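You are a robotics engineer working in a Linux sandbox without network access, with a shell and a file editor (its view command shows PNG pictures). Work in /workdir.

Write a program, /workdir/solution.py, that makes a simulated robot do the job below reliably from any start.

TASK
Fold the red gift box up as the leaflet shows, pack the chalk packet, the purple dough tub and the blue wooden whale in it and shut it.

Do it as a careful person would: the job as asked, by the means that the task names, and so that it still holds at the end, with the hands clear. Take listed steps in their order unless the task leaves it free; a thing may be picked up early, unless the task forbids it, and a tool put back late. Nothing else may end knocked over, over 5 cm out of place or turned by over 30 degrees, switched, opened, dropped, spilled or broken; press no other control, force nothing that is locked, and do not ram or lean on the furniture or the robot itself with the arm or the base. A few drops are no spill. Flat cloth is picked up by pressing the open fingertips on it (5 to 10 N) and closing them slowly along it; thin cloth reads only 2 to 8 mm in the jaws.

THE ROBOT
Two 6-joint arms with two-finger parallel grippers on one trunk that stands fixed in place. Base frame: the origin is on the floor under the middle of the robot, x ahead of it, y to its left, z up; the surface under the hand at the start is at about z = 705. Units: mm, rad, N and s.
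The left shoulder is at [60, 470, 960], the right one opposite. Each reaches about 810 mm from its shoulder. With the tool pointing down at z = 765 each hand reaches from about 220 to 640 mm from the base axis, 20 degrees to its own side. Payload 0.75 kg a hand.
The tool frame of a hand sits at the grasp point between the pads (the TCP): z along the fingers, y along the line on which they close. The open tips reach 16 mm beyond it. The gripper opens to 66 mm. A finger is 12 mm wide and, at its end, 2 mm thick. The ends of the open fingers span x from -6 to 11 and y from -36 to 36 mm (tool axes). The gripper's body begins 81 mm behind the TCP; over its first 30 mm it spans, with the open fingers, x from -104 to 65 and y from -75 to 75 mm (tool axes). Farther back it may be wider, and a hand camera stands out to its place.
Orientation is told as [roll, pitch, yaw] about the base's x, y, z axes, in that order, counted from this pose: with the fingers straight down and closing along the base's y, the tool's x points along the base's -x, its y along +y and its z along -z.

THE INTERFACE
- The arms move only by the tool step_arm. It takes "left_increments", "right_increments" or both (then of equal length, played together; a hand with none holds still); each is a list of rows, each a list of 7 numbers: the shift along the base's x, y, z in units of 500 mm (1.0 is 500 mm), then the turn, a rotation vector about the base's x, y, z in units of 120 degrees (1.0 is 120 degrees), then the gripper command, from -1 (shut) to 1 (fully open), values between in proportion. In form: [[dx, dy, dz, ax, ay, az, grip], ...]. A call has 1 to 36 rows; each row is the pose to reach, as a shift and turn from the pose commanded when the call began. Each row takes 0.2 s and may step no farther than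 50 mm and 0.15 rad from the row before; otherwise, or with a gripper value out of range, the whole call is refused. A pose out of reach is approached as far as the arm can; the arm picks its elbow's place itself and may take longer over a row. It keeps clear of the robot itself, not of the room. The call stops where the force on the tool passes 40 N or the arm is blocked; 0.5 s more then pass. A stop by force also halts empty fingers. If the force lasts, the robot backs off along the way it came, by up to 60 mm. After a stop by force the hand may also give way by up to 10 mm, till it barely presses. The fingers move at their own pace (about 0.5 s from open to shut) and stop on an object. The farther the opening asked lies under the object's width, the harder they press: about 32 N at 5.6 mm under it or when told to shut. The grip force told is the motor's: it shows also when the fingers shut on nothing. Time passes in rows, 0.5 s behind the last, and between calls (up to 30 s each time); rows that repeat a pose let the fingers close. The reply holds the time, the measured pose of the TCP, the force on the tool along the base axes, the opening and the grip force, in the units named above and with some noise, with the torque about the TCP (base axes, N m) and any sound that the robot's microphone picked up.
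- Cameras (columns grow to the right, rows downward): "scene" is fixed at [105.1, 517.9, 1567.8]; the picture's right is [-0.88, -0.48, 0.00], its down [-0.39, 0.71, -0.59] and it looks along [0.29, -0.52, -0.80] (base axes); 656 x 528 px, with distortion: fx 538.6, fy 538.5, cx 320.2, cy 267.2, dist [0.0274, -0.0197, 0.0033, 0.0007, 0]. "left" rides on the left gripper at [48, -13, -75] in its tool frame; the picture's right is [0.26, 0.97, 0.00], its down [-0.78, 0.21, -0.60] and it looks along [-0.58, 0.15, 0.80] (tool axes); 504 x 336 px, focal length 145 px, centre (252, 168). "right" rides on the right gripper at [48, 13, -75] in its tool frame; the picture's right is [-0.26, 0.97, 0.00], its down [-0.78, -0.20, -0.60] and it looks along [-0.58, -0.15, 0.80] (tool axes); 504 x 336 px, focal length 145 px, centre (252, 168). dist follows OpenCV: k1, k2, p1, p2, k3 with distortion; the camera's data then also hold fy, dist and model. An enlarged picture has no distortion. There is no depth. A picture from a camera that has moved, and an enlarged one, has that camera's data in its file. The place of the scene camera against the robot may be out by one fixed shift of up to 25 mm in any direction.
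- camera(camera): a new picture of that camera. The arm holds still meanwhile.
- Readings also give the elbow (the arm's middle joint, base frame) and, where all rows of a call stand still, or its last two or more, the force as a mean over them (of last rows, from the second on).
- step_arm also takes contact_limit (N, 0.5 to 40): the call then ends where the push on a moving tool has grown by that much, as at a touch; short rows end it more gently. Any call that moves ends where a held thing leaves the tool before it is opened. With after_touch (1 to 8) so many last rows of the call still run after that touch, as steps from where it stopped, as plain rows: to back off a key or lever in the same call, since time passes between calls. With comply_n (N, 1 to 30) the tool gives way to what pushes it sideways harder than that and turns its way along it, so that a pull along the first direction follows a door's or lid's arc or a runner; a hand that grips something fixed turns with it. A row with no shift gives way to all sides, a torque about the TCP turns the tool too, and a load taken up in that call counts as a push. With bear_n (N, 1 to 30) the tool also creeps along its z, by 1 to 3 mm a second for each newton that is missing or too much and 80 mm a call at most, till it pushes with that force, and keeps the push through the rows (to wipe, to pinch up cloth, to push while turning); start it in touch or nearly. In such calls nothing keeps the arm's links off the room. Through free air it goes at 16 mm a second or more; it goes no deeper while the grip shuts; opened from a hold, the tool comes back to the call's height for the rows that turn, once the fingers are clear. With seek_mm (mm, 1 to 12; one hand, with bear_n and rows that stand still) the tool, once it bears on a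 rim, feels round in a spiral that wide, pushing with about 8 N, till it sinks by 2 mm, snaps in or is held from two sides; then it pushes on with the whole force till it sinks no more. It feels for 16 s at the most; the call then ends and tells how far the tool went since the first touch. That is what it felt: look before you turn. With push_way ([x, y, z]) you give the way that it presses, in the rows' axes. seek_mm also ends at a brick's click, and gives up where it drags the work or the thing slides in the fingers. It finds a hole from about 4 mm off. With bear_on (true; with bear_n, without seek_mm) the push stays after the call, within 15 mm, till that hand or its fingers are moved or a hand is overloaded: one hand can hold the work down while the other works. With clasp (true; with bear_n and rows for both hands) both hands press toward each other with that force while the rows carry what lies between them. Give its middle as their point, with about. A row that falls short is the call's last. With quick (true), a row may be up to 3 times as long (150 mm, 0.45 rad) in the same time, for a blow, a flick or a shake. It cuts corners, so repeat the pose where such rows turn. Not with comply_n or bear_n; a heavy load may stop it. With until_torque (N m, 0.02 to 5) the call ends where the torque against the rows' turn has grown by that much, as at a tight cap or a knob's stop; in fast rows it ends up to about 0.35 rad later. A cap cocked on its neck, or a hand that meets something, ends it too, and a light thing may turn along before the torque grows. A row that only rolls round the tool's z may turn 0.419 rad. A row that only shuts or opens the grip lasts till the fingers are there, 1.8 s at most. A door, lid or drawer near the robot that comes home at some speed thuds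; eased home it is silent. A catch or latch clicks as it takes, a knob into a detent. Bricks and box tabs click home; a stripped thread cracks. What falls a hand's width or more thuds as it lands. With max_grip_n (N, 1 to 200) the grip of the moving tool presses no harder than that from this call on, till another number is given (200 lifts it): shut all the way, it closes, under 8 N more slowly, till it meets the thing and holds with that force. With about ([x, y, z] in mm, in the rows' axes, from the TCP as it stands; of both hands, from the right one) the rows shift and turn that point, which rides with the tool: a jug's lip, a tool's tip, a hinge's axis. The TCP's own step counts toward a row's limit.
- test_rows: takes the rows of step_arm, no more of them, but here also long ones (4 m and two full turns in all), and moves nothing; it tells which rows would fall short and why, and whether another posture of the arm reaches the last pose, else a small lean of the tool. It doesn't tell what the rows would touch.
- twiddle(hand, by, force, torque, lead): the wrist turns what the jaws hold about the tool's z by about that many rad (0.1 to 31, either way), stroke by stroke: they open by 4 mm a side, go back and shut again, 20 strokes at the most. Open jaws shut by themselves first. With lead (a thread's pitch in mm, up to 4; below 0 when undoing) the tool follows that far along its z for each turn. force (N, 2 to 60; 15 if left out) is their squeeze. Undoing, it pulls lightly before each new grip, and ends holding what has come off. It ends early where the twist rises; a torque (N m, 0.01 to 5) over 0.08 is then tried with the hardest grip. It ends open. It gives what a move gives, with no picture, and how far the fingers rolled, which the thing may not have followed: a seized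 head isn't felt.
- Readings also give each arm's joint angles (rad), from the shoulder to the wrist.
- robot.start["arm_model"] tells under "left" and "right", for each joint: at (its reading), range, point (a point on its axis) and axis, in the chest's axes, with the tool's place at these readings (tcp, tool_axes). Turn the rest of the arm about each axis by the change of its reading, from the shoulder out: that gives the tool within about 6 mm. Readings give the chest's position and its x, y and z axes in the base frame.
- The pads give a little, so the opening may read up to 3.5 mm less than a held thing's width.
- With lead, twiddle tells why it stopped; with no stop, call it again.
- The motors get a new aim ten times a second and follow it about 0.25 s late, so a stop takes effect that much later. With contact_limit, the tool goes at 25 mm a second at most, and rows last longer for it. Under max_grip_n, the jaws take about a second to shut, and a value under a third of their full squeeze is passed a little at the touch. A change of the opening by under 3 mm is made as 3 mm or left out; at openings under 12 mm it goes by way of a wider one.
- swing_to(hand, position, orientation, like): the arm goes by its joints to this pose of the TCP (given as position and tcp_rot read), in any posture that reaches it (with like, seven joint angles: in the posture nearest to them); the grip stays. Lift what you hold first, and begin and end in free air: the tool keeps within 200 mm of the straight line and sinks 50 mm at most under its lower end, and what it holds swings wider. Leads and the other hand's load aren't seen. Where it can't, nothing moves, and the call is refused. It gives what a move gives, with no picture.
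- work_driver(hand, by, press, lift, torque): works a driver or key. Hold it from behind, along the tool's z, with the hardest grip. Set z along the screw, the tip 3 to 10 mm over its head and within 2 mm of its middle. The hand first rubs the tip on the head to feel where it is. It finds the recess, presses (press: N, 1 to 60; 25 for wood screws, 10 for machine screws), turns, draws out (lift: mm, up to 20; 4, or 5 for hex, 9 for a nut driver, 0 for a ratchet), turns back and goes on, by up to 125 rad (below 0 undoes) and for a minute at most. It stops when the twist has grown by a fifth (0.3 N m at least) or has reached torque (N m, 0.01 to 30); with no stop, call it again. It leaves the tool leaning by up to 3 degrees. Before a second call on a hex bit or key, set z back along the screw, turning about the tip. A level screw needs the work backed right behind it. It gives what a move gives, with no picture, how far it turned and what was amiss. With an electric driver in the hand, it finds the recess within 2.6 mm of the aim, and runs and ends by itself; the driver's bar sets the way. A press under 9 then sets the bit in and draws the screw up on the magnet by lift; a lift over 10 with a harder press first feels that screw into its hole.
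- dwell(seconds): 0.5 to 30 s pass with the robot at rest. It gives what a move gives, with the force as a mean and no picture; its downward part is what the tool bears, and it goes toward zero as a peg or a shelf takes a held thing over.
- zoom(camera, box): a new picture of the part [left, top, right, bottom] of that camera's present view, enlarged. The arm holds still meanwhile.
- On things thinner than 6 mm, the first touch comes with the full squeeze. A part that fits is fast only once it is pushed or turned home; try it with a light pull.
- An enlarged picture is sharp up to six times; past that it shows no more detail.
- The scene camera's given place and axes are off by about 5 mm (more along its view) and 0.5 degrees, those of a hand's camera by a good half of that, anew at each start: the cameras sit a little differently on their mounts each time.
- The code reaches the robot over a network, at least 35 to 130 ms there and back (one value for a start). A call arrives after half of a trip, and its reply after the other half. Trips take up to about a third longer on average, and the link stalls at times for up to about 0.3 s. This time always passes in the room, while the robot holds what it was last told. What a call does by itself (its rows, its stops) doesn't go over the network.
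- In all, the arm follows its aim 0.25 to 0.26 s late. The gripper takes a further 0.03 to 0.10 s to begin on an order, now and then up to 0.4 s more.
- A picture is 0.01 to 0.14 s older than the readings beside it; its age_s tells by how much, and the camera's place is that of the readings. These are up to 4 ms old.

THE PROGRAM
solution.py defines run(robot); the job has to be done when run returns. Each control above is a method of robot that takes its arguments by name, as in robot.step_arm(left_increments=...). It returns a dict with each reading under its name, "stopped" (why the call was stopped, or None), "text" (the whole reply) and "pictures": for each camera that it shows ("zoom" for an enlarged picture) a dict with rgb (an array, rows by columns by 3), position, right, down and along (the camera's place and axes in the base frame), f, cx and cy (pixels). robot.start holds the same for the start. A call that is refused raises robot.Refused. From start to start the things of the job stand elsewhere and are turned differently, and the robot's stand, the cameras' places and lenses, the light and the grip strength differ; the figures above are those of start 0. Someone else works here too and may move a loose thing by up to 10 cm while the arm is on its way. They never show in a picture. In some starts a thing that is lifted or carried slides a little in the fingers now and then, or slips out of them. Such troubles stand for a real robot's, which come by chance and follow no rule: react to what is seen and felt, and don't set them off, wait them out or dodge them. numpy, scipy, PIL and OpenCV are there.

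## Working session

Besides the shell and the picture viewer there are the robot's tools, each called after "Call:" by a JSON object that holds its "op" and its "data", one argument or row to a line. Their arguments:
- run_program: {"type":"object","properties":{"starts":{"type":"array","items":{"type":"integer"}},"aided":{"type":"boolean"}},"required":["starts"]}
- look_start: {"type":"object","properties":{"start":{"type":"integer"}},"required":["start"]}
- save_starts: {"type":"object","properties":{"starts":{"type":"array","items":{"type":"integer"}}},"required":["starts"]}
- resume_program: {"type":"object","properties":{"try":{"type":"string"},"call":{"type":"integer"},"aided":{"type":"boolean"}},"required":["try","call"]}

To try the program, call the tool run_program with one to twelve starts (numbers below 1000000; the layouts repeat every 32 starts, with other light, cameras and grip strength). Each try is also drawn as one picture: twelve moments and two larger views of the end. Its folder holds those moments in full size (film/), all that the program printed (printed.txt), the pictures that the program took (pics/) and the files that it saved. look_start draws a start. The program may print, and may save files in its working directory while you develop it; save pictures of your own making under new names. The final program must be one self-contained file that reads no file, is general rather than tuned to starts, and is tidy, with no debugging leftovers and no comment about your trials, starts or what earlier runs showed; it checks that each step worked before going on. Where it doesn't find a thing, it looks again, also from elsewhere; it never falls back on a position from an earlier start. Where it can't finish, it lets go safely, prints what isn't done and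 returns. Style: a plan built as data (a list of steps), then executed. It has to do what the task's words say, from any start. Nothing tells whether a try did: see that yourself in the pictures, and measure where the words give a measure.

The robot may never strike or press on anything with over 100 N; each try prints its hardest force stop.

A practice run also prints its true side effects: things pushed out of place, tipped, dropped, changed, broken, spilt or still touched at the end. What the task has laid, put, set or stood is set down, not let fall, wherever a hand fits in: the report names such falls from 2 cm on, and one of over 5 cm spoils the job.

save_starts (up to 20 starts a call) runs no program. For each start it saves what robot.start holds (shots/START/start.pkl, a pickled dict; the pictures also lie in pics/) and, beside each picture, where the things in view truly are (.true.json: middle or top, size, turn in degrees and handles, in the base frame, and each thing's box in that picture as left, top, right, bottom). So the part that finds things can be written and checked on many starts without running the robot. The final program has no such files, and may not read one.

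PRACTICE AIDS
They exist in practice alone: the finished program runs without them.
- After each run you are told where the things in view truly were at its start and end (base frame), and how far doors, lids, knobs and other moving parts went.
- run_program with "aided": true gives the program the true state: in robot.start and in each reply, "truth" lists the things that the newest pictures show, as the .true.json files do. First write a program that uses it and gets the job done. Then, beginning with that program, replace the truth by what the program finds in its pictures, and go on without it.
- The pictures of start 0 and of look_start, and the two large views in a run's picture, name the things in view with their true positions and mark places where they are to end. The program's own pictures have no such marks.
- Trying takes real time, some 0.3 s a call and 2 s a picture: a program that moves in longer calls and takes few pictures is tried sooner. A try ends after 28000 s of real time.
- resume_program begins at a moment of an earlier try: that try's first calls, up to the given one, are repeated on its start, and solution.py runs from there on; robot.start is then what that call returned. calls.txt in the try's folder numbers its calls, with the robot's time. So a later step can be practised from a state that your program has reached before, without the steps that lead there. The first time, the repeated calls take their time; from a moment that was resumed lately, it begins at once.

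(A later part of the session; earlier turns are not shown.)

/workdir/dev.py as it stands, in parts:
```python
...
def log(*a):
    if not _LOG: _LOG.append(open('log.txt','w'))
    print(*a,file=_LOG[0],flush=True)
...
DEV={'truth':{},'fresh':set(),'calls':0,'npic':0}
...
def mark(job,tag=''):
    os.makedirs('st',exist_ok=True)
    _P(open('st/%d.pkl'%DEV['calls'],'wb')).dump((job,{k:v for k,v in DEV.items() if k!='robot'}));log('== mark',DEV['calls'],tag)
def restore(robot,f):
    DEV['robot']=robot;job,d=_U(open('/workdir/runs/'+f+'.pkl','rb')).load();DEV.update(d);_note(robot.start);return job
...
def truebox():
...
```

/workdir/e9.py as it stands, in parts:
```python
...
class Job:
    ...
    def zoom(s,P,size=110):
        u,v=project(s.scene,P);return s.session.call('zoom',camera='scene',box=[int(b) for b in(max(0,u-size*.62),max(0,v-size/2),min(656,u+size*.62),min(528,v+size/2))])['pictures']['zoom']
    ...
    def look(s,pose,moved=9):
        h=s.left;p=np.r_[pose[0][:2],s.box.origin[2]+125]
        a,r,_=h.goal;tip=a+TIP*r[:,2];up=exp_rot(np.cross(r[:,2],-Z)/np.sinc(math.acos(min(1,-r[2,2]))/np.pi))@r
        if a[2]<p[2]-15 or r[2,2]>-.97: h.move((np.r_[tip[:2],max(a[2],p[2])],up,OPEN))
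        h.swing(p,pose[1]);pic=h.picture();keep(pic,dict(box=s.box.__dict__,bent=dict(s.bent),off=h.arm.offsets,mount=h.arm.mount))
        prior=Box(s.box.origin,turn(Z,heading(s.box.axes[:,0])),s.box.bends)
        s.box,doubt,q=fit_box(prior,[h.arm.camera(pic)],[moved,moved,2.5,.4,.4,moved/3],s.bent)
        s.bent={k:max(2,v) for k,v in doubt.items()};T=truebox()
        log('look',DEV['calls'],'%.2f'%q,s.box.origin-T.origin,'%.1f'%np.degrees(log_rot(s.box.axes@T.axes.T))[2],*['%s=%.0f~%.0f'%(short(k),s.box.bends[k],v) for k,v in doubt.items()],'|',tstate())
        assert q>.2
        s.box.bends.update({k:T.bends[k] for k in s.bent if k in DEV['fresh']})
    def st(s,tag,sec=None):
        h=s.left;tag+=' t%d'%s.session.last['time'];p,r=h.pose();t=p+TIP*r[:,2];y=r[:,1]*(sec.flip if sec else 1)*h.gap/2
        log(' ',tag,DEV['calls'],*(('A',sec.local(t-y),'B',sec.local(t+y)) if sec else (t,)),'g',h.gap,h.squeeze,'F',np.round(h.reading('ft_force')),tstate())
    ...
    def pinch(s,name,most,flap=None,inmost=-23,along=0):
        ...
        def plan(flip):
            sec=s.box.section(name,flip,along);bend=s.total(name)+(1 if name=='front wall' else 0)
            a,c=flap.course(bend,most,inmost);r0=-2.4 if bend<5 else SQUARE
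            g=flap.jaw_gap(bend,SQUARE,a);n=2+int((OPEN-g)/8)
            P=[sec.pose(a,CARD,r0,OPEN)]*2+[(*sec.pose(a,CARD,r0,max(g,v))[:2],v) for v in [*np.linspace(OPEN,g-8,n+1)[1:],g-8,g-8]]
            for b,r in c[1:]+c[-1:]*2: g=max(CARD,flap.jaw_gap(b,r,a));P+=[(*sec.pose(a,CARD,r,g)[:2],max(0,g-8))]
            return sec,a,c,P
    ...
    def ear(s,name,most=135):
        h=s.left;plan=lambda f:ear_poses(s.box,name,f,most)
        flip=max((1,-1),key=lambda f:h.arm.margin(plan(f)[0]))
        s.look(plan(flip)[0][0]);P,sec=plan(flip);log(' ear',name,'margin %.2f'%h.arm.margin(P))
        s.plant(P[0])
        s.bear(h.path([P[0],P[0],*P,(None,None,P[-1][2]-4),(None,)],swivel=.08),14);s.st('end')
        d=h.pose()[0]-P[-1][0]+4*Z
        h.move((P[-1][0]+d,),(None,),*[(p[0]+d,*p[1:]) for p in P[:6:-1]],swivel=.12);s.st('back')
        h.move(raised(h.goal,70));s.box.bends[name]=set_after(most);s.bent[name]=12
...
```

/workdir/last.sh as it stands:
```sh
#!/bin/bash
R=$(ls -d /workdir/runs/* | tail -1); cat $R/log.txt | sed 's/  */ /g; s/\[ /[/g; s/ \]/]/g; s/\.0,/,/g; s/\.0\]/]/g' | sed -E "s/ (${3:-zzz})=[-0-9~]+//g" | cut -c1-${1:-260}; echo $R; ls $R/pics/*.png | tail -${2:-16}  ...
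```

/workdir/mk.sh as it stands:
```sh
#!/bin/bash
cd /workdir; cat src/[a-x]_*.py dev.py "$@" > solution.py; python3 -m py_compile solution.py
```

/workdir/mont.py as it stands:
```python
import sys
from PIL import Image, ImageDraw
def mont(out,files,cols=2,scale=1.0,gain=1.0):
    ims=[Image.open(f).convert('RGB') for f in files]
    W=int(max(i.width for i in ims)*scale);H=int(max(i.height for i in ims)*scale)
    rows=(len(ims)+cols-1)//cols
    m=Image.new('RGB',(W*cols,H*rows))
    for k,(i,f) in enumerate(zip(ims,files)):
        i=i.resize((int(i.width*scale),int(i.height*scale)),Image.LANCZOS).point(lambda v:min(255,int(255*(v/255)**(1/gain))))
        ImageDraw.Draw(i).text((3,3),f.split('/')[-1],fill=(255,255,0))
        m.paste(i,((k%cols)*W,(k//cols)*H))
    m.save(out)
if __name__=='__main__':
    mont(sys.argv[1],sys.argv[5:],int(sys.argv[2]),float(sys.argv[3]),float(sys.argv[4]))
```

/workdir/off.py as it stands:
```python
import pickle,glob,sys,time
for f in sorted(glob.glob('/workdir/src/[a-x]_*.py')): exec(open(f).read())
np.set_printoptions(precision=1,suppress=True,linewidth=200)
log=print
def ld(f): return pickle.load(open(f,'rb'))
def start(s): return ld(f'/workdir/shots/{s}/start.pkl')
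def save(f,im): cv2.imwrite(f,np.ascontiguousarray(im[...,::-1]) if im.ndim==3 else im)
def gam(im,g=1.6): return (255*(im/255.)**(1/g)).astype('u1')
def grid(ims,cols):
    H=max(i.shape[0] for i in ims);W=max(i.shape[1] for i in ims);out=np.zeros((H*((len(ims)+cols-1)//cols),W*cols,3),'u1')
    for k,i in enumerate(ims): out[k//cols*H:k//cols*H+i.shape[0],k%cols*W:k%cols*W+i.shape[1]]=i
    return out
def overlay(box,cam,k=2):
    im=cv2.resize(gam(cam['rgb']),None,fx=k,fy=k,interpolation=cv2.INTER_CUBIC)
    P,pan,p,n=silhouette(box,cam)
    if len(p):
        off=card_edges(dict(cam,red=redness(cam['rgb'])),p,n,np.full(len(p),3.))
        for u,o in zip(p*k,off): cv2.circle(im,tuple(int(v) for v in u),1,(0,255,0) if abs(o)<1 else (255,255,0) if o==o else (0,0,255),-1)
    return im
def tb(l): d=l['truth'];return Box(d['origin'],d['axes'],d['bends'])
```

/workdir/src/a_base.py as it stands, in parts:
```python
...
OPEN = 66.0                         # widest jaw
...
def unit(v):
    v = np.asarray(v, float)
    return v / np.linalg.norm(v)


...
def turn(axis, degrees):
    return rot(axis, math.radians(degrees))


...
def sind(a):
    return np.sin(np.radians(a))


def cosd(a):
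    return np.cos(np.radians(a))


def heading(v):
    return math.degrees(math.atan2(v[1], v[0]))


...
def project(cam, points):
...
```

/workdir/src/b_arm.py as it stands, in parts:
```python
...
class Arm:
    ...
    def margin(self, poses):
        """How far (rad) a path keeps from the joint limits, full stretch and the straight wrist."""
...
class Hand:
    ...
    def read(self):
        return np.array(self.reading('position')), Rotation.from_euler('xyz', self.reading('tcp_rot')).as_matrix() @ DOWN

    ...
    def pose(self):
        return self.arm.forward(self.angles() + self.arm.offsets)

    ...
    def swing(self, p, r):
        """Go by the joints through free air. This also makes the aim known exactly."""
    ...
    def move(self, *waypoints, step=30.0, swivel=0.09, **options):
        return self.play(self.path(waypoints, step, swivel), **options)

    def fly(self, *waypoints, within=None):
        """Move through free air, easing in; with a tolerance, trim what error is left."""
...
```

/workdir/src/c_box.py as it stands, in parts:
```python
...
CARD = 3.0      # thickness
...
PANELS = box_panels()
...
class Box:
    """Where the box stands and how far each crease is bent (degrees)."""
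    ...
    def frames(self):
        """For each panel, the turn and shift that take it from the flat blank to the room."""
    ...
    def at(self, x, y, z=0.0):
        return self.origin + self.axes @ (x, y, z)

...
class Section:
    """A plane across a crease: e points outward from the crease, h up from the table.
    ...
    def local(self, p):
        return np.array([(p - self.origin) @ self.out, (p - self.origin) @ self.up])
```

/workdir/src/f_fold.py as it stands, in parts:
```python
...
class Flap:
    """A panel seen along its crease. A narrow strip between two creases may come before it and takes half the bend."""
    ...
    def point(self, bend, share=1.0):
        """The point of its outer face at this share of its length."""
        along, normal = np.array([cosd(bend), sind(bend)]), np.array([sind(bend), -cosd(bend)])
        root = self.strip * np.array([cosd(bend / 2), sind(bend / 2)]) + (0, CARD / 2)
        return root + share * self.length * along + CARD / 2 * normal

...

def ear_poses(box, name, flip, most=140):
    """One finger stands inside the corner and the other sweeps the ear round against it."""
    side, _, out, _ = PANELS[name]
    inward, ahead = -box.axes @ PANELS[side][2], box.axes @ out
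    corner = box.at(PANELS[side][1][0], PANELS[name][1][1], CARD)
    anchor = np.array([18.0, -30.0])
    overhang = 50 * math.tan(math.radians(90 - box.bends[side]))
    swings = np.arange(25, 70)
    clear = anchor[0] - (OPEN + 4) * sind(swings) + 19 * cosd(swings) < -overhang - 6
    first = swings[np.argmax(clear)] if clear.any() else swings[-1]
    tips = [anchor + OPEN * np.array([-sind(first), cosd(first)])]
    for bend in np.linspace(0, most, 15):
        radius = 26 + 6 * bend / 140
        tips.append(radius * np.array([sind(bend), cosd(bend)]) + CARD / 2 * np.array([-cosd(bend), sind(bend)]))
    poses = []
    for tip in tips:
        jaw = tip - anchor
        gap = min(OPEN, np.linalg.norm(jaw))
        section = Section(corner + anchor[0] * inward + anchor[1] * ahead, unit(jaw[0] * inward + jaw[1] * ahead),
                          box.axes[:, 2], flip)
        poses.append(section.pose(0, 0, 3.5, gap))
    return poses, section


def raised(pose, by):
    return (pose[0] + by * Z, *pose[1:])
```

```bash
cd /workdir && ./last.sh 200
```

```text
look 83 0.70 [13.1 -0.4 0.3] -0.2 rs=69~2 ls=67~1 | ls=66 rbe=-1 rfe=-1 rs=69 @454,391,707 y177 t0
 pinch left side -34 [160. 47.] margin 0.10
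 F [-3. 2. 16.]
 pre t191 89 A [-23.4 8.9] B [-17. 16.3] g 9.8 8.5 F [4. -1. 21.] lbe=-13 lfe=-13 ls=143 rbe=-1 rfe=-1 rs=69 @453,390,706 y177 t0
 end t221 90 A [-25.5 6.8] B [-18.9 14.4] g 10.1 8.9 F [3. 0. 23.] lbe=-28 lfe=-28 ls=148 rbe=-1 rfe=-1 rs=69 @452,390,706 y177 t0
 call 91 step_arm row 3 the held thing left the tool; C=M []
 open t225 92 A [-24.7 12.6] B [18.6 62.2] g 65.8 0.2 F [-0. -0. -2.] lbe=-13 lfe=-13 ls=89 rbe=-1 rfe=-1 rs=69 @441,390,707 y179 t0
== mark 93 l
look 96 0.62 [13.3 -1.3 -0.] -0.1 rs=69~1 ls=89~3 | lbe=-13 lfe=-13 ls=89 rbe=-1 rfe=-1 rs=69 @441,390,707 y179 t0
 pinch right side -34 [160. 47.] margin 0.22
 F [-3. 1. 17.]
 end t246 99 A [-27.3 6.2] B [-19.3 15.2] g 12.0 9.5 F [-7. 1. 19.] lbe=-13 lfe=-13 ls=88 rbe=-20 rfe=-20 rs=145 @442,389,706 y179 t0
 call 100 step_arm row 3 the held thing left the tool; C=M []
 open t249 101 A [-29.2 11.8] B [14.7 60.7] g 65.8 0.1 F [3. -1. -2.] lbe=-13 lfe=-13 ls=88 rbe=-6 rfe=-6 rs=82 @461,388,706 y177 t0
== mark 102 r
look 105 0.65 [12.8 -2.2 0.2] -0.2 rs=76~1 ls=89~2 | lbe=-13 lfe=-13 ls=88 rbe=-6 rfe=-6 rs=82 @461,388,706 y177 t0
 ear right front ear margin 0.69
 F [-2. -0. 12.]
 end t267 110 [403.7 435.6 709.4] g 10.9 7.3 F [-2. 0. 19.] lbe=-13 lfe=-13 ls=88 rbe=-6 rfe=139 rs=75 @458,387,706 y177 t0
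 call 111 step_arm row 3 the held thing left the tool; C=M []
 back t271 112 [406. 455.5 715.6] g 45.9 0.1 F [3. -0. -1.] lbe=-13 lfe=-13 ls=88 rbe=-6 rfe=75 rs=76 @450,374,707 y-179 t0
look 116 0.23 [13.1 0.8 -0.5] -0.3 rs=82~2 ls=91~1 rfe=74~12 | lbe=-13 lfe=-13 ls=88 rbe=-6 rfe=75 rs=76 @450,374,707 y-179 t0
 ear left front ear margin 0.39
 F [-4. 1. 18.]
 end t287 121 [535.5 428. 709.8] g 12.9 6.5 F [-4. 2. 15.] lbe=-9 lfe=132 ls=64 rbe=-6 rfe=75 rs=76 @446,367,706 y-175 t0
 back t289 122 [532.6 449.1 711.1] g 45.9 0.1 F [1. -1. -1.] lbe=-10 lfe=70 ls=72 rbe=-6 rfe=75 rs=76 @452,355,707 y-178 t0
look 126 0.40 [22.6 -3.5 3.3] 0.3 rs=75~2 ls=85~2 rfe=70~6 lfe=73~12 | lbe=-10 lfe=70 ls=72 rbe=-6 rfe=75 rs=76 @452,355,707 y-178 t0
 ear left back ear margin 0.27
 F [1. -0. 12.]
 end t305 130 [547.5 299.7 709.6] g 10.9 9.5 F [-3. -2. 15.] lbe=132 lfe=70 ls=64 rbe=-6 rs=76 @452,355,706 y-179 t0
 back t307 131 [547.7 281. 710.6] g 45.6 0.1 F [-3. 2. 1.] lbe=69 lfe=69 ls=72 rbe=-6 rs=76 @458,369,706 y-177 t0
look 135 0.67 [14.5 -0.3 -0.8] -0.7 rs=76~1 ls=72~1 rfe=75~6 lfe=67~2 lbe=72~2 | lbe=69 lfe=69 ls=72 rbe=-6 rfe=75 rs=76 @458,369,706 y-177 t0
 ear right back ear margin 0.63
 F [-2. 2. 20.]
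 end t325 140 [400.3 322.4 708.9] g 11.5 7.7 F [-5. 3. 20.] lbe=69 ls=72 rbe=141 rfe=75 rs=77 @453,372,706 y-175 t0
 call 141 step_arm row 3 the held thing left the tool; C=M []
 back t328 142 [406. 301.8 717.9] g 45.4 0.1 F [-1. 1. 0.] lbe=69 ls=72 rbe=77 rfe=74 rs=77 @441,385,707 y180 t0
== mark 143 ears
/workdir/runs/032_start21
107_left 109_left 125_left 135_left 148_left 159_left 169_left 
```

```bash
cd /workdir && cat > r.py <<'E'
def run(robot):
    s=restore(robot,'015_start21/st/17');h=s.left
    cam=s.scene;p=np.array([430,120,900.]);v=unit(p-cam['position'])
    out=[]
    z=unit(np.cross(v,np.cross([0.75,-.3,-.5],v)))
    for k in range(4):
        x=turn(z,90*k)@v;r=np.stack([x,np.cross(z,x),z],1);P=p+60*z
        m=h.arm.margin([(P,r)]);log(k,m)
        if m<0: continue
        h.swing(P,r);pic=s.zoom(p-20*z,190);out.append((pic,h.pose(),h.read()))
    pickle.dump(out,open('grip.pkl','wb'))
E
./mk.sh e9.py r.py
```

```text
(no output)
```

Call:
{"op": "resume_program", "data": {
  "try": "015_start21",
  "call": 17,
  "aided": true
}}

```text
start 21: the program ran to its end; ended at 40 s after 8 calls; force stops 0; side effects: none; picture: runs/033_start21/film.png
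truly, at the start (base frame, mm): red gift box middle [464.0, 389.0, 706.0], turned 176.0 degrees; chalk packet middle [569.0, -102.0, 720.0], turned -81.0 degrees; red gift box inside top [464.0, 388.0, 708.0], turned 176.0 degrees; purple dough tub middle [484.0, -118.0, 725.0], turned -86.0 degrees; blue wooden whale middle [400.0, -109.0, 720.0], turned -94.0 degrees; tray of presents middle [483.0, -108.0, 712.0], turned -86.0 degrees; red gift box lid middle [451.0, 191.0, 706.0], turned to 0.0 degrees (shut 90.0, open 0.0); red gift box right lid wing middle [344.0, 195.0, 706.0], turned to 0.0 degrees (shut 90.0, open 0.0); red gift box back wall middle [457.0, 287.0, 706.0], turned to -0.0 degrees (shut 90.0, open 0.0); red gift box lid flap middle [444.0, 98.0, 706.0], turned to 0.0 degrees (shut 90.0, open 0.0); red gift box right back ear middle [341.0, 296.0, 706.0], turned to 0.0 degrees (shut 90.0, open 0.0); red gift box left lid wing middle [557.0, 180.0, 706.0], turned to 0.0 degrees (shut 90.0, open 0.0); red gift box left back ear middle [574.0, 280.0, 706.0], turned to 0.0 degrees (shut 90.0, open 0.0); red gift box right side middle [348.0, 397.0, 706.0], turned to 0.0 degrees (shut 90.0, open 0.0); middle birch drawer middle [481.0, -178.0, 591.0], slid to 0.0 (shut 0.0, open 304.0); blue cylinder block middle [708.0, -93.0, 724.0], turned -73.0 degrees
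truly, at the end (base frame, mm): red gift box middle [464.0, 389.0, 706.0], turned 176.0 degrees; chalk packet middle [569.0, -102.0, 720.0], turned -81.0 degrees; red gift box inside top [464.0, 388.0, 708.0], turned 176.0 degrees; purple dough tub middle [484.0, -118.0, 725.0], turned -86.0 degrees; blue wooden whale middle [400.0, -109.0, 720.0], turned -94.0 degrees; red gift box lid middle [451.0, 191.0, 706.0], turned to 0.0 degrees (shut 90.0, open 0.0); red gift box lid flap middle [444.0, 98.0, 706.0], turned to 0.0 degrees (shut 90.0, open 0.0); red gift box left lid wing middle [557.0, 180.0, 706.0], turned to 0.0 degrees (shut 90.0, open 0.0); red gift box right lid wing middle [344.0, 195.0, 706.0], turned to 0.0 degrees (shut 90.0, open 0.0); red gift box back wall middle [457.0, 287.0, 706.0], turned to -0.0 degrees (shut 90.0, open 0.0); red gift box left back ear middle [574.0, 280.0, 706.0], turned to 0.0 degrees (shut 90.0, open 0.0); red gift box right back ear middle [341.0, 296.0, 706.0], turned to 0.0 degrees (shut 90.0, open 0.0); blue stacking ring middle [685.0, 30.0, 714.0], turned -90.0 degrees; left birch drawer middle [481.0, 244.0, 591.0], slid to 0.0 (shut 0.0, open 304.0); red gift box left side middle [581.0, 381.0, 706.0], turned to 0.0 degrees (shut 90.0, open 0.0); tray of presents middle [483.0, -108.0, 712.0], turned -86.0 degrees
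truly, parts that move: red gift box lid turns from 90 (shut) to 0 (open) degrees: 0 at the start, 0 to 0 on the way, 0 at the end; red gift box right lid wing turns from 90 (shut) to 0 (open) degrees: 0 at the start, 0 to 0 on the way, 0 at the end; red gift box back wall turns from 90 (shut) to 0 (open) degrees: -0 at the start, -0 to -0 on the way, -0 at the end; red gift box lid flap turns from 90 (shut) to 0 (open) degrees: 0 at the start, 0 to 0 on the way, 0 at the end; red gift box right back ear turns from 90 (shut) to 0 (open) degrees: 0 at the start, 0 to 0 on the way, 0 at the end; red gift box left lid wing turns from 90 (shut) to 0 (open) degrees: 0 at the start, 0 to 0 on the way, 0 at the end; red gift box left back ear turns from 90 (shut) to 0 (open) degrees: 0 at the start, 0 to 0 on the way, 0 at the end; red gift box right side turns from 90 (shut) to 0 (open) degrees: 0 at the start, 0 to 0 on the way, 0 at the end
```

```bash
cd /workdir && ./last.sh 200; cat > t.py <<'E'
from off import *
o=ld(sorted(glob.glob('runs/*/grip.pkl'))[-1]);ims=[]
for pic,(p,r),_ in o:
    v=unit(p-pic['position']);ax=0 if abs(v@r[:,1])>.7 else 1
    a=np.arange(-130,130,.4);zz=np.arange(-200,35,.4)
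    A,B=np.meshgrid(a,zz);P=p+A[...,None]*r[:,ax]+B[...,None]*r[:,2]
    uv=project(pic,P).astype('f4');im=cv2.remap(gam(pic['rgb'],1.8),uv[...,0],uv[...,1],cv2.INTER_LINEAR)
    for t in range(-120,121,20): cv2.line(im,(int((t+130)/.4),0),(int((t+130)/.4),600),(0,255,0) if t==0 else (0,130,0),1);cv2.putText(im,str(t),(int((t+130)/.4)+2,12),0,.35,(255,255,0))
    for t in range(-180,21,20): cv2.line(im,(0,int((t+200)/.4)),(700,int((t+200)/.4)),(0,255,0) if t==0 else (0,130,0),1);cv2.putText(im,str(t),(2,int((t+200)/.4)-2),0,.35,(255,255,0))
    cv2.putText(im,'xy'[ax],(40,40),0,1,(255,0,0));ims.append(im)
save('v/a.png',grid(ims,2))
E
python3 t.py
```

```text
0 0.10182722032109126
1 0.4145839860444036
2 0.4145839860444036
3 0.4145839860444036
/workdir/runs/033_start21
022_left 024_zoom 027_zoom 029_zoom 031_zoom 
```

View /workdir/v/a.png

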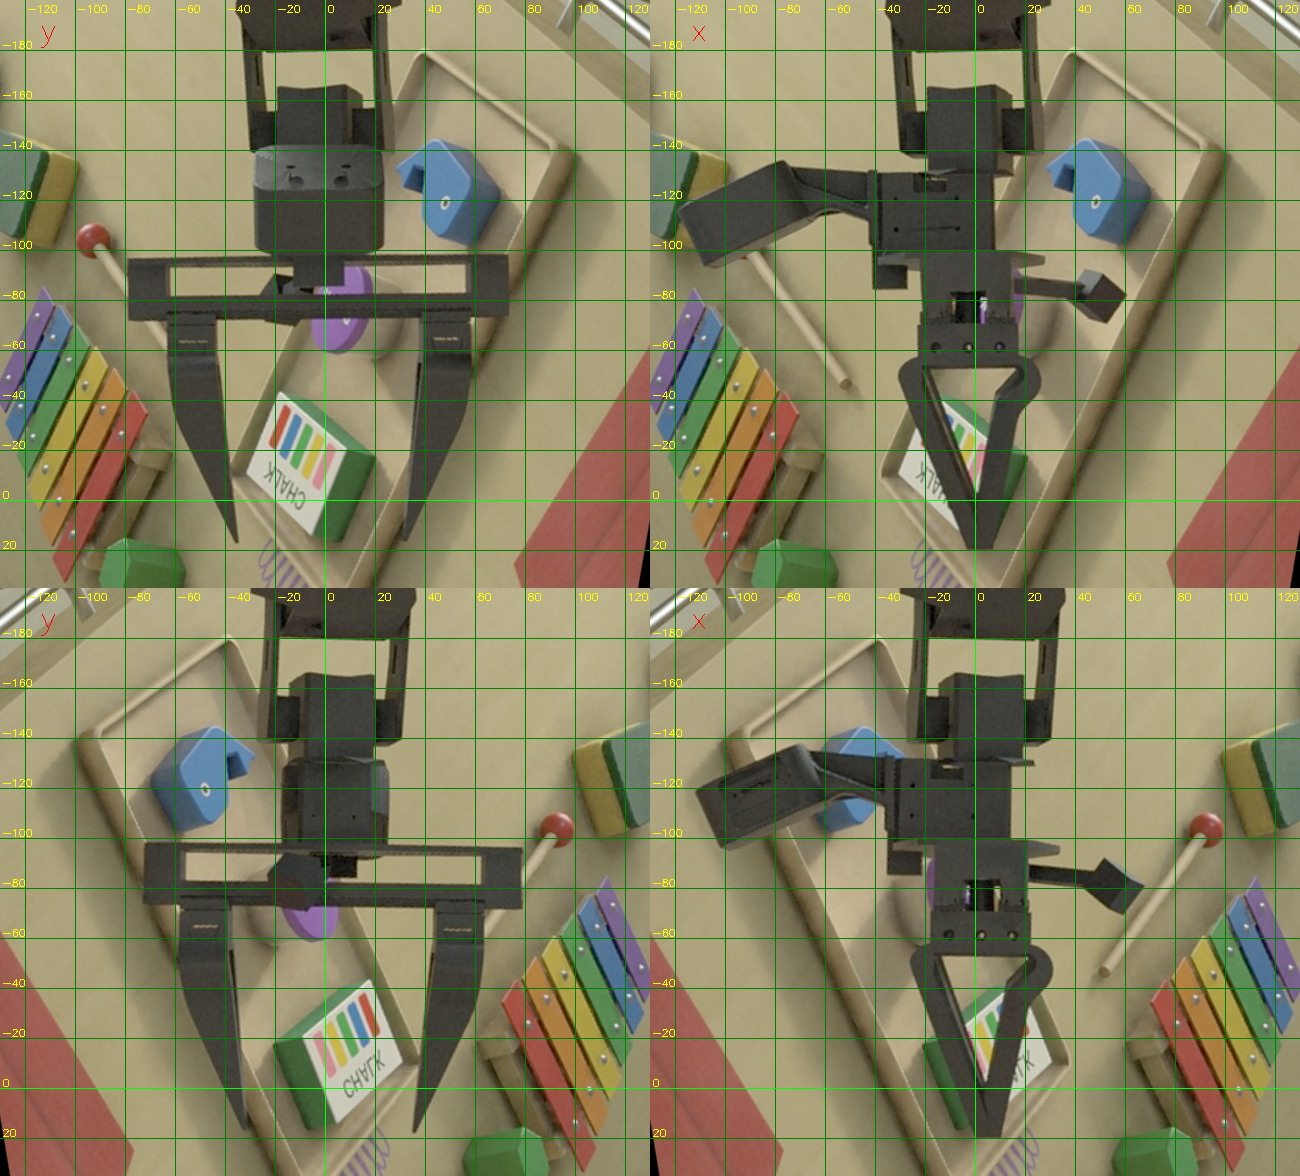

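```bash
cd /workdir && python3 - <<'E'
s=open('src/f_fold.py').read()
i=s.index('def ear_poses');j=s.index('def raised')
s=s[:i]+'''def leaned(pose, pivot, change):
    """The pose turned about a point."""
    return (pivot + change @ (pose[0] - pivot), change @ pose[1], *pose[2:])


def ear_poses(box, name, flip, most=142):
    """One finger stands inside the corner and the other sweeps the ear round against it, leaning clear of the side."""
    side, _, out, _ = PANELS[name]
    inward, ahead, up = -box.axes @ PANELS[side][2], box.axes @ out, box.axes[:, 2]
    anchor = np.array([22.0, -36.0])
    foot = box.at(PANELS[side][1][0], PANELS[name][1][1], CARD) + anchor[0] * inward + anchor[1] * ahead
    tips = [(anchor + OPEN * np.array([-sind(swing), cosd(swing)]), 0) for swing in (50, 43, 36, 29)]
    for bend in np.linspace(0, most, 15):
        radius = 24 + 15 * bend / 140
        tips.append((radius * np.array([sind(bend), cosd(bend)]) + CARD / 2 * np.array([-cosd(bend), sind(bend)]), bend))
    poses = []
    for tip, bend in tips:
        jaw = tip - anchor
        section = Section(foot, unit(jaw[0] * inward + jaw[1] * ahead), up, flip)
        lean = np.interp(bend, (0, 70), (0, 22)) * np.sign(np.cross(ahead, up) @ inward)
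        poses.append(leaned(section.pose(0, 0, 3.5, min(OPEN, np.linalg.norm(jaw))), foot, turn(section.out, lean)))
    return poses


'''+s[j:]
open('src/f_fold.py','w').write(s)
s=open('e9.py').read()
s=s.replace("h.arm.margin(plan(f)[0]))\n        s.look(plan(flip)[0][0]);P,sec=plan(flip)","h.arm.margin(plan(f)))\n        s.look(plan(flip)[0]);P=plan(flip)")
s=s.replace("for p in P[:6:-1]]","for p in P[:9:-1]]")
s=s.replace("prior=Box(s.box.origin,turn(Z,heading(s.box.axes[:,0])),s.box.bends)","s.box.bends.update({k:v for k,v in truebox().bends.items() if k in DEV['fresh']})\n        prior=Box(s.box.origin,turn(Z,heading(s.box.axes[:,0])),s.box.bends)")
s=s.replace("s.st('end')\n","s.st('end')\n        if DEV.get('pics'): s.zoom(P[-1][0])\n")
open('e9.py','w').write(s)
E
cat > r.py <<'E'
def run(robot):
    s=restore(robot,'032_start21/st/102');h=s.left;DEV['grip']=8;DEV['pics']=1
    for e in('right front','left front','left back','right back'): s.ear(e+' ear',142)
    mark(s,'ears')
E
./mk.sh e9.py r.py
```

```text
(no output)
```

Call:
{"op": "resume_program", "data": {
  "try": "032_start21",
  "call": 102,
  "aided": true
}}

```text
start 21: the program crashed; ended at 285 s after 14 calls; force stops 0; side effects: none; picture: runs/034_start21/film.png
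truly, at the start (base frame, mm): red gift box middle [464.0, 389.0, 706.0], turned 176.0 degrees; chalk packet middle [569.0, -102.0, 720.0], turned -81.0 degrees; red gift box inside top [464.0, 388.0, 708.0], turned 176.0 degrees; purple dough tub middle [484.0, -118.0, 725.0], turned -86.0 degrees; blue wooden whale middle [400.0, -109.0, 720.0], turned -94.0 degrees; tray of presents middle [483.0, -108.0, 712.0], turned -86.0 degrees; red gift box lid middle [451.0, 191.0, 706.0], turned to 0.0 degrees (shut 90.0, open 0.0); red gift box right lid wing middle [344.0, 195.0, 706.0], turned to 0.0 degrees (shut 90.0, open 0.0); red gift box back wall middle [457.0, 287.0, 706.0], turned to -0.0 degrees (shut 90.0, open 0.0); red gift box lid flap middle [444.0, 98.0, 706.0], turned to 0.0 degrees (shut 90.0, open 0.0); red gift box right back ear middle [341.0, 296.0, 706.0], turned to 0.0 degrees (shut 90.0, open 0.0); red gift box left lid wing middle [557.0, 180.0, 706.0], turned to 0.0 degrees (shut 90.0, open 0.0); red gift box left back ear middle [574.0, 280.0, 706.0], turned to 0.0 degrees (shut 90.0, open 0.0); red gift box right side middle [348.0, 397.0, 706.0], turned to 0.0 degrees (shut 90.0, open 0.0); middle birch drawer middle [481.0, -178.0, 591.0], slid to 0.0 (shut 0.0, open 304.0); blue cylinder block middle [708.0, -93.0, 724.0], turned -73.0 degrees
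truly, at the end (base frame, mm): red gift box middle [-24.0, 558.0, 50.0], turned 72.0 degrees; chalk packet middle [569.0, -102.0, 720.0], turned -81.0 degrees; purple dough tub middle [484.0, -118.0, 725.0], turned -86.0 degrees; blue wooden whale middle [400.0, -109.0, 720.0], turned -94.0 degrees; gift box leaflet middle [783.0, 381.0, 838.0], turned -79.0 degrees; left birch drawer middle [481.0, 244.0, 591.0], slid to 0.0 (shut 0.0, open 304.0); top grey drawer middle [474.0, 686.0, 567.0], slid to 0.0 (shut 0.0, open 296.0); glockenspiel mallet middle [612.0, -370.0, 713.0], turned -90.0 degrees; tray of presents middle [483.0, -108.0, 712.0], turned -86.0 degrees; green stacking ring middle [765.0, 85.0, 714.0], turned -90.0 degrees; blue stacking ring middle [685.0, 30.0, 714.0], turned -90.0 degrees
truly, parts that move: red gift box lid turns from 90 (shut) to 0 (open) degrees: 0 at the start, -0.1 to 0 on the way, -0.1 at the end; red gift box right lid wing turns from 90 (shut) to 0 (open) degrees: 0 at the start, 0 to 0.5 on the way, 0.5 at the end; red gift box back wall turns from 90 (shut) to 0 (open) degrees: -0 at the start, -2.7 to 1.3 on the way, -2.5 at the end; red gift box lid flap turns from 90 (shut) to 0 (open) degrees: 0 at the start, 0 to 0 on the way, 0 at the end; red gift box right back ear turns from 90 (shut) to 0 (open) degrees: 0 at the start, -20 to 0 on the way, -6.3 at the end; red gift box left lid wing turns from 90 (shut) to 0 (open) degrees: 0 at the start, 0 to 0.1 on the way, 0.1 at the end; red gift box left back ear turns from 90 (shut) to 0 (open) degrees: 0 at the start, -28.3 to 0 on the way, -13.1 at the end; red gift box right side turns from 90 (shut) to 0 (open) degrees: 0 at the start, 0 to 145.3 on the way, 76.5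 at the end
Traceback (most recent call last):
  File "solution.py", line 804, in run
    for e in('right front','left front','left back','right back'): s.ear(e+' ear',142)
                                                                   ~~~~~^^^^^^^^^^^^^^
  File "solution.py", line 788, in ear
    s.look(plan(flip)[0]);P=plan(flip);log(' ear',name,'margin %.2f'%h.arm.margin(P))
    ~~~~~~^^^^^^^^^^^^^^^
  File "solution.py", line 748, in look
    assert q>.2
           ^^^^
AssertionError
```

```bash
cd /workdir && ./last.sh 200
```

```text
look 105 0.44 [18.2 -2. -0.2] 1.7 rs=79~1 ls=91~2 | lbe=-13 lfe=-13 ls=88 rbe=-6 rfe=-6 rs=82 @461,388,706 y177 t0
 ear right front ear margin 0.48
 F [-3. 0. 13.]
 end t273 110 [416.7 436.2 714.3] g 56.6 6.5 F [1. 4. 14.] bw=1 fw=-5 iw=2 lbe=-13 lfe=-13 ls=88 rbe=-6 rfe=10 rs=123 wt=3 @397,337,708 y125 t1
 back t279 112 [415.9 459.6 721.7] g 52.1 0.5 F [3. 0. -1.] bw=-3 iw=1 lbe=-13 lfe=-13 ls=88 rbe=-6 rfe=2 rs=80 wt=1 @313,377,707 y66 t7
look 116 0.00 [503.6 -172.4 -0.2] 106.9 rs=82~2 ls=88~2 rfe=75~12 | @-24,558,50 y72 t180
/workdir/runs/034_start21
136_left 143_zoom 149_left 
```

```bash
cd /workdir && python3 mont.py v/a.png 3 0.7 1.4 runs/034_start21/pics/{136_left,143_zoom}.png $(ls runs/034_start21/film/* | tail -4); ls runs/034_start21/film; tail -14 runs/034_start21/calls.txt | cut -c1-150
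```

```text
00_174s.png
01_190s.png
02_190s.png
03_222s.png
04_235s.png
05_235s.png
06_247s.png
07_247s.png
08_261s.png
09_280s.png
10_280s.png
11_285s.png
103 253.5 s step_arm
104 255.0 s swing_to
105 255.1 s camera
106 257.0 s step_arm
107 258.0 s step_arm
108 259.1 s step_arm
109 260.9 s step_arm
110 273.1 s step_arm
111 273.2 s zoom
112 279.9 s step_arm
113 281.1 s step_arm
114 282.7 s step_arm
115 284.4 s swing_to
116 284.5 s camera
```

View /workdir/v/a.png

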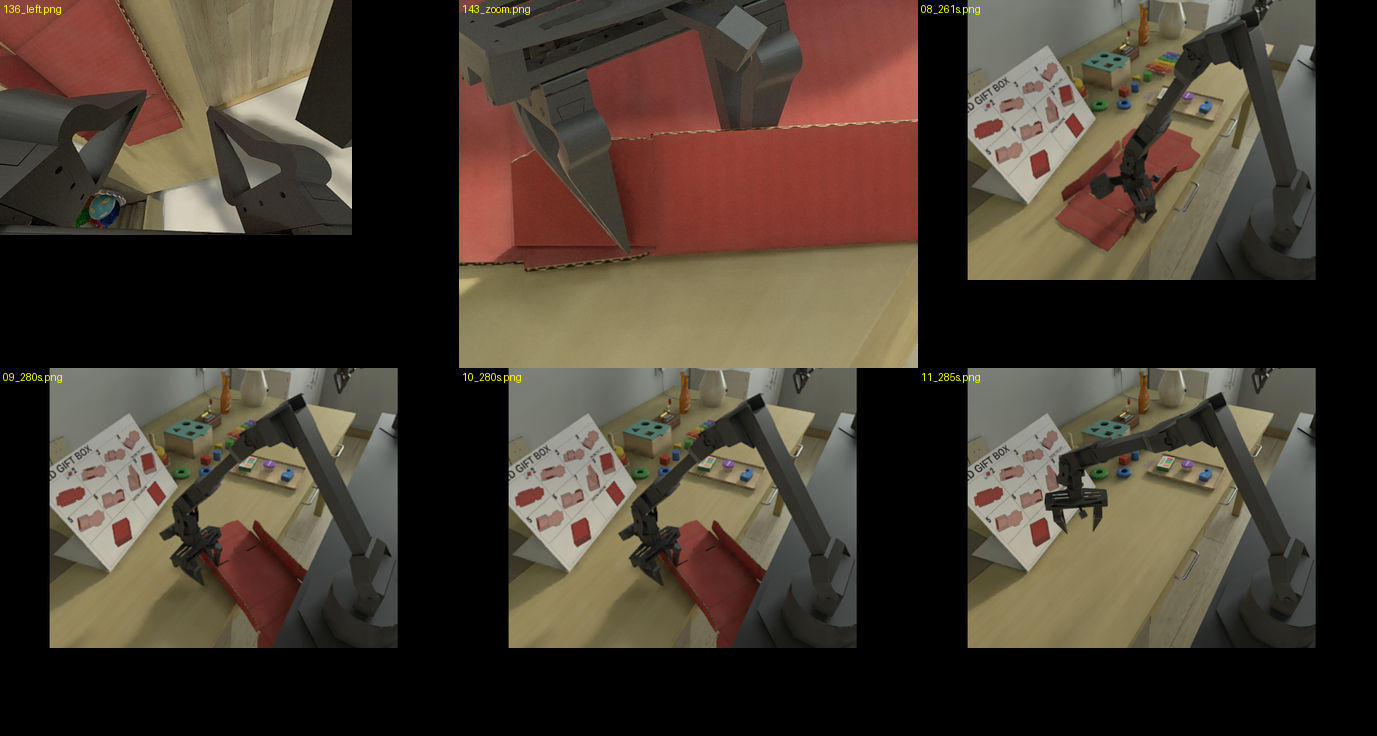

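```bash
cd /workdir && python3 - <<'E'
s=open('src/f_fold.py').read()
i=s.index('def ear_poses');j=s.index('def raised')
s=s[:i]+'''def ear_poses(box, name, flip, most=140):
    """One finger stands inside the corner, where it backs the side, and the other sweeps the ear round against it."""
    side, _, out, _ = PANELS[name]
    inward, ahead = -box.axes @ PANELS[side][2], box.axes @ out
    anchor = np.array([17.0, -30.0])
    foot = box.at(PANELS[side][1][0], PANELS[name][1][1], CARD) + anchor[0] * inward + anchor[1] * ahead
    overhang = 50 * cosd(box.bends[side]) - 30 * sind(min(0, box.bends[name]))
    swings = np.arange(25, 70)
    clear = anchor[0] - (OPEN + 4) * sind(swings) + 19 * cosd(swings) < -overhang - 8
    first = swings[np.argmax(clear)] if clear.any() else swings[-1]
    tips = [anchor + OPEN * np.array([-sind(first), cosd(first)])]
    for bend in np.linspace(0, most, 15):
        radius = 28 + 4 * bend / 140
        tips.append(radius * np.array([sind(bend), cosd(bend)]) + CARD / 2 * np.array([-cosd(bend), sind(bend)]))
    return [Section(foot, unit(u * inward + v * ahead), box.axes[:, 2], flip).pose(0, 0, 3.5, min(OPEN, math.hypot(u, v)))
            for u, v in tips - anchor]


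'''+s[j:]
open('src/f_fold.py','w').write(s)
s=open('e9.py').read()
s=s.replace("for p in P[:9:-1]]","for p in P[:6:-1]]")
s=s.replace("prior=Box(s.box.origin,turn(Z,heading(s.box.axes[:,0])),s.box.bends)","T=truebox();prior=Box(T.origin+(13,-1,0),T.axes,s.box.bends);moved=4")
open('e9.py','w').write(s)
E
cat > r.py <<'E'
def run(robot):
    s=restore(robot,'032_start21/st/143');h=s.left;DEV['grip']=8
    for k in range(4):
        t=s.pinch('wall top',186,Flap(50.5,6.8),-56)
        if t>180: break
    mark(s,'top')
    for k in range(3):
        t=s.pinch('front wall',92,Flap(59))
        if t>90: break
    mark(s,'wall')
    for n in('left side','right side'): s.pinch(n,95,inmost=-30)
    s.look(s.box.section('front wall',1).pose(-30,0,0,66))
    mark(s,'nudged')
E
./mk.sh e9.py r.py
```

```text
(no output)
```

Call:
{"op": "resume_program", "data": {
  "try": "032_start21",
  "call": 143,
  "aided": true
}}

```text
start 21: the program ran to its end; ended at 506 s after 79 calls; force stops 0; side effects: none; picture: runs/035_start21/film.png
truly, at the start (base frame, mm): red gift box middle [464.0, 389.0, 706.0], turned 176.0 degrees; chalk packet middle [569.0, -102.0, 720.0], turned -81.0 degrees; red gift box inside top [464.0, 388.0, 708.0], turned 176.0 degrees; purple dough tub middle [484.0, -118.0, 725.0], turned -86.0 degrees; blue wooden whale middle [400.0, -109.0, 720.0], turned -94.0 degrees; tray of presents middle [483.0, -108.0, 712.0], turned -86.0 degrees; red gift box lid middle [451.0, 191.0, 706.0], turned to 0.0 degrees (shut 90.0, open 0.0); red gift box right lid wing middle [344.0, 195.0, 706.0], turned to 0.0 degrees (shut 90.0, open 0.0); red gift box back wall middle [457.0, 287.0, 706.0], turned to -0.0 degrees (shut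 90.0, open 0.0); red gift box lid flap middle [444.0, 98.0, 706.0], turned to 0.0 degrees (shut 90.0, open 0.0); red gift box right back ear middle [341.0, 296.0, 706.0], turned to 0.0 degrees (shut 90.0, open 0.0); red gift box left lid wing middle [557.0, 180.0, 706.0], turned to 0.0 degrees (shut 90.0, open 0.0); red gift box left back ear middle [574.0, 280.0, 706.0], turned to 0.0 degrees (shut 90.0, open 0.0); red gift box right side middle [348.0, 397.0, 706.0], turned to 0.0 degrees (shut 90.0, open 0.0); middle birch drawer middle [481.0, -178.0, 591.0], slid to 0.0 (shut 0.0, open 304.0); blue cylinder block middle [708.0, -93.0, 724.0], turned -73.0 degrees
truly, at the end (base frame, mm): red gift box middle [433.0, 359.0, 706.0], turned -178.0 degrees; chalk packet middle [569.0, -102.0, 720.0], turned -81.0 degrees; red gift box inside top [433.0, 357.0, 708.0], turned -178.0 degrees; purple dough tub middle [484.0, -118.0, 725.0], turned -86.0 degrees; blue wooden whale middle [400.0, -109.0, 720.0], turned -94.0 degrees; red gift box inner wall middle [430.0, 464.0, 769.0], turned to 69.7 degrees (shut 90.0, open 0.0); red gift box wall top middle [430.0, 474.0, 744.0], turned to 6.9 degrees (shut 90.0, open 0.0); red gift box front wall middle [431.0, 454.0, 724.0], turned to 43.6 degrees (shut 90.0, open 0.0); red gift box right front ear middle [364.0, 436.0, 736.0], turned to 78.3 degrees (shut 90.0, open 0.0); red gift box left front ear middle [495.0, 437.0, 733.0], turned to 84.2 degrees (shut 90.0, open 0.0); red gift box right side middle [338.0, 356.0, 732.0], turned to 81.8 degrees (shut 90.0, open 0.0); red gift box left side middle [526.0, 361.0, 732.0], turned to 87.6 degrees (shut 90.0, open 0.0); red gift box right back ear middle [368.0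, 277.0, 736.0], turned to 75.7 degrees (shut 90.0, open 0.0); red gift box left back ear middle [502.0, 277.0, 733.0], turned to 68.3 degrees (shut 90.0, open 0.0); red gift box back wall middle [436.0, 256.0, 707.0], turned to 0.0 degrees (shut 90.0, open 0.0); red gift box lid middle [439.0, 159.0, 707.0], turned to -0.0 degrees (shut 90.0, open 0.0)
truly, parts that move: red gift box lid turns from 90 (shut) to 0 (open) degrees: 0 at the start, -0.1 to 0 on the way, -0 at the end; red gift box right lid wing turns from 90 (shut) to 0 (open) degrees: 0 at the start, 0 to 0.5 on the way, 0.4 at the end; red gift box back wall turns from 90 (shut) to 0 (open) degrees: -0 at the start, -0.2 to 0.2 on the way, 0 at the end; red gift box lid flap turns from 90 (shut) to 0 (open) degrees: 0 at the start, 0 to 0.2 on the way, 0.2 at the end; red gift box right back ear turns from 90 (shut) to 0 (open) degrees: 0 at the start, -6.3 to 141.1 on the way, 75.7 at the end; red gift box left lid wing turns from 90 (shut) to 0 (open) degrees: 0 at the start, 0 to 0.3 on the way, 0.3 at the end; red gift box left back ear turns from 90 (shut) to 0 (open) degrees: 0 at the start, 0 to 68.9 on the way, 68.3 at the end; red gift box right side turns from 90 (shut) to 0 (open) degrees: 0 at the start, 0 to 92 on the way, 81.8 at the end
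```

```bash
cd /workdir && ./last.sh 170 16 'lbe|rbe' | grep -v "^ F" | sed -E 's/^(look [0-9]+ [0-9.]+ \[[^]]*\] [-0-9.]+).*\|/\1/'
```

```text
look 146 0.44 [12.9 -3.8 0.3] -0.4 lfe=69 ls=72 rfe=74 rs=77 @441,385,707 y180 t0
 pinch wall top -5.2 [48. 40.5] margin 0.50
 call 151 step_arm row 24 the held thing left the tool; C=M []
 end t348 151 A [4.1 6.2] B [41.8 38.8] g 49.8 0.0 F [1. -1. -0.] iw=8 lfe=69 ls=72 rfe=74 rs=77 wt=4 @441,384,707 y180 t0
 open t350 152 A [5.4 12.1] B [55.3 55.] g 65.8 0.0 F [2. -0. -2.] iw=8 lfe=69 ls=72 rfe=74 rs=77 wt=4 @441,384,707 y180 t0
look 156 0.33 [13.2 -2.5 -0.2] -0.3 iw=8 lfe=69 ls=72 rfe=74 rs=77 wt=4 @441,384,707 y180 t0
 pinch wall top -5.9 [68.2 47.] margin 0.44
 call 159 step_arm row 27 the held thing left the tool; C=M []
 end t369 159 A [3. 6.1] B [35.9 42.] g 48.7 4.1 F [-0. -0. 4.] iw=49 lfe=69 ls=72 rfe=74 rs=77 wt=15 @442,383,706 y-180 t0
 open t371 160 A [2.7 11.7] B [47.3 59.7] g 65.5 0.0 F [3. -1. -2.] iw=22 lfe=69 ls=72 rfe=74 rs=77 wt=5 @442,381,706 y180 t0
look 164 0.32 [13.3 -1.7 0.1] -0.2 iw=22 lfe=69 ls=72 rfe=74 rs=77 wt=5 @442,381,706 y180 t0
 pinch wall top -10.2 [186. 47.] margin 0.38
 plant [-1.2 -3.4 -0.9]
 end t398 170 A [-6.2 5.3] B [-1.5 10.5] g 7.0 17.2 F [-2. 3. 18.] iw=144 lfe=77 ls=74 rfe=77 rs=77 wt=6 @442,381,707 y-180 t0
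 open t401 171 A [-6.4 5.7] B [38. 54.7] g 66.1 0.2 F [3. -1. -2.] fw=-2 iw=81 lfe=70 ls=74 rfe=75 rs=77 wt=7 @439,381,708 y-180 t0
== mark 172 top
look 175 0.43 [12.5 -1.5 -0.2] -0.2 iw=81 lfe=69 ls=74 rfe=75 rs=77 wt=7 @438,385,707 y180 t0
 pinch front wall -3.5 [42.5 38.6] margin 0.49
 end t420 178 A [2. 6.2] B [45. 40.8] g 55.2 4.9 F [-4. 2. 22.] fw=40 iw=92 lfe=69 ls=74 rfe=75 rs=77 wt=11 @438,385,706 y-180 t0
 call 179 step_arm row 3 the held thing left the tool; C=M []
 open t422 180 A [1.9 12.5] B [53.3 53.6] g 65.8 0.1 F [2. -2. -2.] fw=17 iw=82 lfe=69 ls=74 rfe=74 rs=77 wt=7 @437,381,707 y-180 t0
look 184 0.51 [15.6 -4.5 -2.1] -0.3 fw=17 iw=82 lfe=69 ls=74 rfe=74 rs=77 wt=7 @437,381,707 y-180 t0
 pinch front wall -6.0 [72.3 47.] margin 0.41
 plant [-0.4 2.3 -0.7]
 end t443 189 A [1.3 8.5] B [35.7 46.1] g 51.0 7.3 F [-2. 4. 19.] fw=66 iw=81 lfe=82 ls=74 rfe=82 rs=74 wt=8 @436,379,706 y-179 t0
 open t445 190 A [1.7 11.3] B [46.2 59.7] g 65.8 0.1 F [2. -0. -3.] fw=32 iw=82 lfe=70 ls=74 rfe=75 rs=74 wt=7 @434,375,706 y-179 t0
look 194 0.66 [13.1 -1.6 -0.4] -0.2 fw=32 iw=82 lfe=70 ls=74 rfe=75 rs=74 wt=7 @434,375,706 y-179 t0
 pinch front wall -12.4 [92. 44.9] margin 0.42
 call 199 step_arm row 25 the held thing left the tool; C=M []
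 end t462 199 A [-10.7 6.4] B [15.9 32.2] g 37.0 1.4 F [-1. -0. 6.] fw=98 iw=70 lfe=126 ls=73 rfe=130 rs=75 wt=9 @434,375,706 y-179 t0
 open t465 200 A [-12.4 12.7] B [35.3 57.7] g 65.5 0.0 F [1. -1. -2.] fw=48 iw=70 lfe=73 ls=74 rfe=76 rs=75 wt=7 @435,359,707 y-179 t0
== mark 201 wall
look 204 0.73 [12.5 -0.7 -0.9] -0.1 fw=48 iw=70 lfe=73 ls=74 rfe=76 rs=75 wt=7 @435,359,707 y-179 t0
 pinch left side -30 [95. 16.] margin 0.36
 plant [1.4 -2.7 0.1]
 end t481 209 A [-29.5 5.6] B [6.7 16.3] g 37.8 9.0 F [1. 0. 19.] fw=44 iw=70 lfe=88 ls=92 rfe=76 rs=75 wt=7 @434,359,706 y-178 t0
 open t484 210 A [-28.4 5.9] B [35. 24.5] g 66.1 0.1 F [-2. 1. 2.] fw=44 iw=70 lfe=84 ls=88 rfe=76 rs=75 wt=7 @429,358,706 y-178 t0
look 214 0.62 [13.4 1.2 -0.5] -0.2 fw=44 iw=70 lfe=84 ls=88 rfe=76 rs=75 wt=7 @428,359,706 y-178 t0
 pinch right side -30 [95. 16.] margin 0.62
 end t498 217 A [-31.5 4.4] B [5.7 15.] g 38.6 7.8 F [-6. 1. 23.] fw=44 iw=70 lfe=84 ls=88 rfe=88 rs=92 wt=7 @429,358,706 y-178 t0
 open t501 218 A [-29.4 5.3] B [34. 23.9] g 66.1 0.0 F [2. 0. -1.] fw=44 iw=70 lfe=84 ls=88 rfe=78 rs=82 wt=7 @433,359,706 y-178 t0
look 222 0.67 [13. -3.1 -0.4] -0.4 fw=44 iw=70 lfe=84 ls=88 rfe=78 rs=82 wt=7 @433,359,706 y-178 t0
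== mark 222 nudged
/workdir/runs/035_start21
183_left 194_left 203_left 215_left 225_left 236_left 247_left 257_left 266_left 
```

```bash
cd /workdir && cat > r.py <<'E'
def run(robot):
    s=restore(robot,'035_start21/st/222');h=s.left
    def plan(flip):
        sec=s.box.section('front wall',flip);r,t=s.box.frames()['inner wall']
        E=sec.local(r@[0,-185,0]+t);T=E+(11.7,-5.7)
        W=[(T+(12,25),30,66),(T+(6,9),30,66),(T,30,66),((-6,74),30,66),((-29,60),10,66),((-35,42),-10,66),((-28,24),-5,48),((-17,15),0,27),((-9,14),0,10)]
        return sec,[sec.pose(*p,r,g) for p,r,g in W]
    flip=max((1,-1),key=lambda f:h.arm.margin(plan(f)[1]))
    s.look(s.box.section('front wall',flip).pose(-30,0,0,66));sec,P=plan(flip);log(h.arm.margin(P))
    h.fly(raised(P[0],20),P[0],P[1],within=1.5)
    for p in P[2:]:
        h.move(p,step=4,swivel=.05,max_grip_n=15);s.zoom(sec.point(0,30),130);s.st('p',sec)
    h.move((None,None,0),(None,),(None,),max_grip_n=25);s.zoom(sec.point(0,30),130);s.st('p',sec)
    h.move((None,None,30),(None,),raised((*h.goal[:2],30),70))
    s.box.bends.update({'front wall':90,'wall top':90,'inner wall':90});s.bent.update({k:15 for k in s.bent})
    s.zoom(sec.point(0,30),130);s.st('up');mark(s,'rolled')
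E
./mk.sh e9.py r.py
```

```text
(no output)
```

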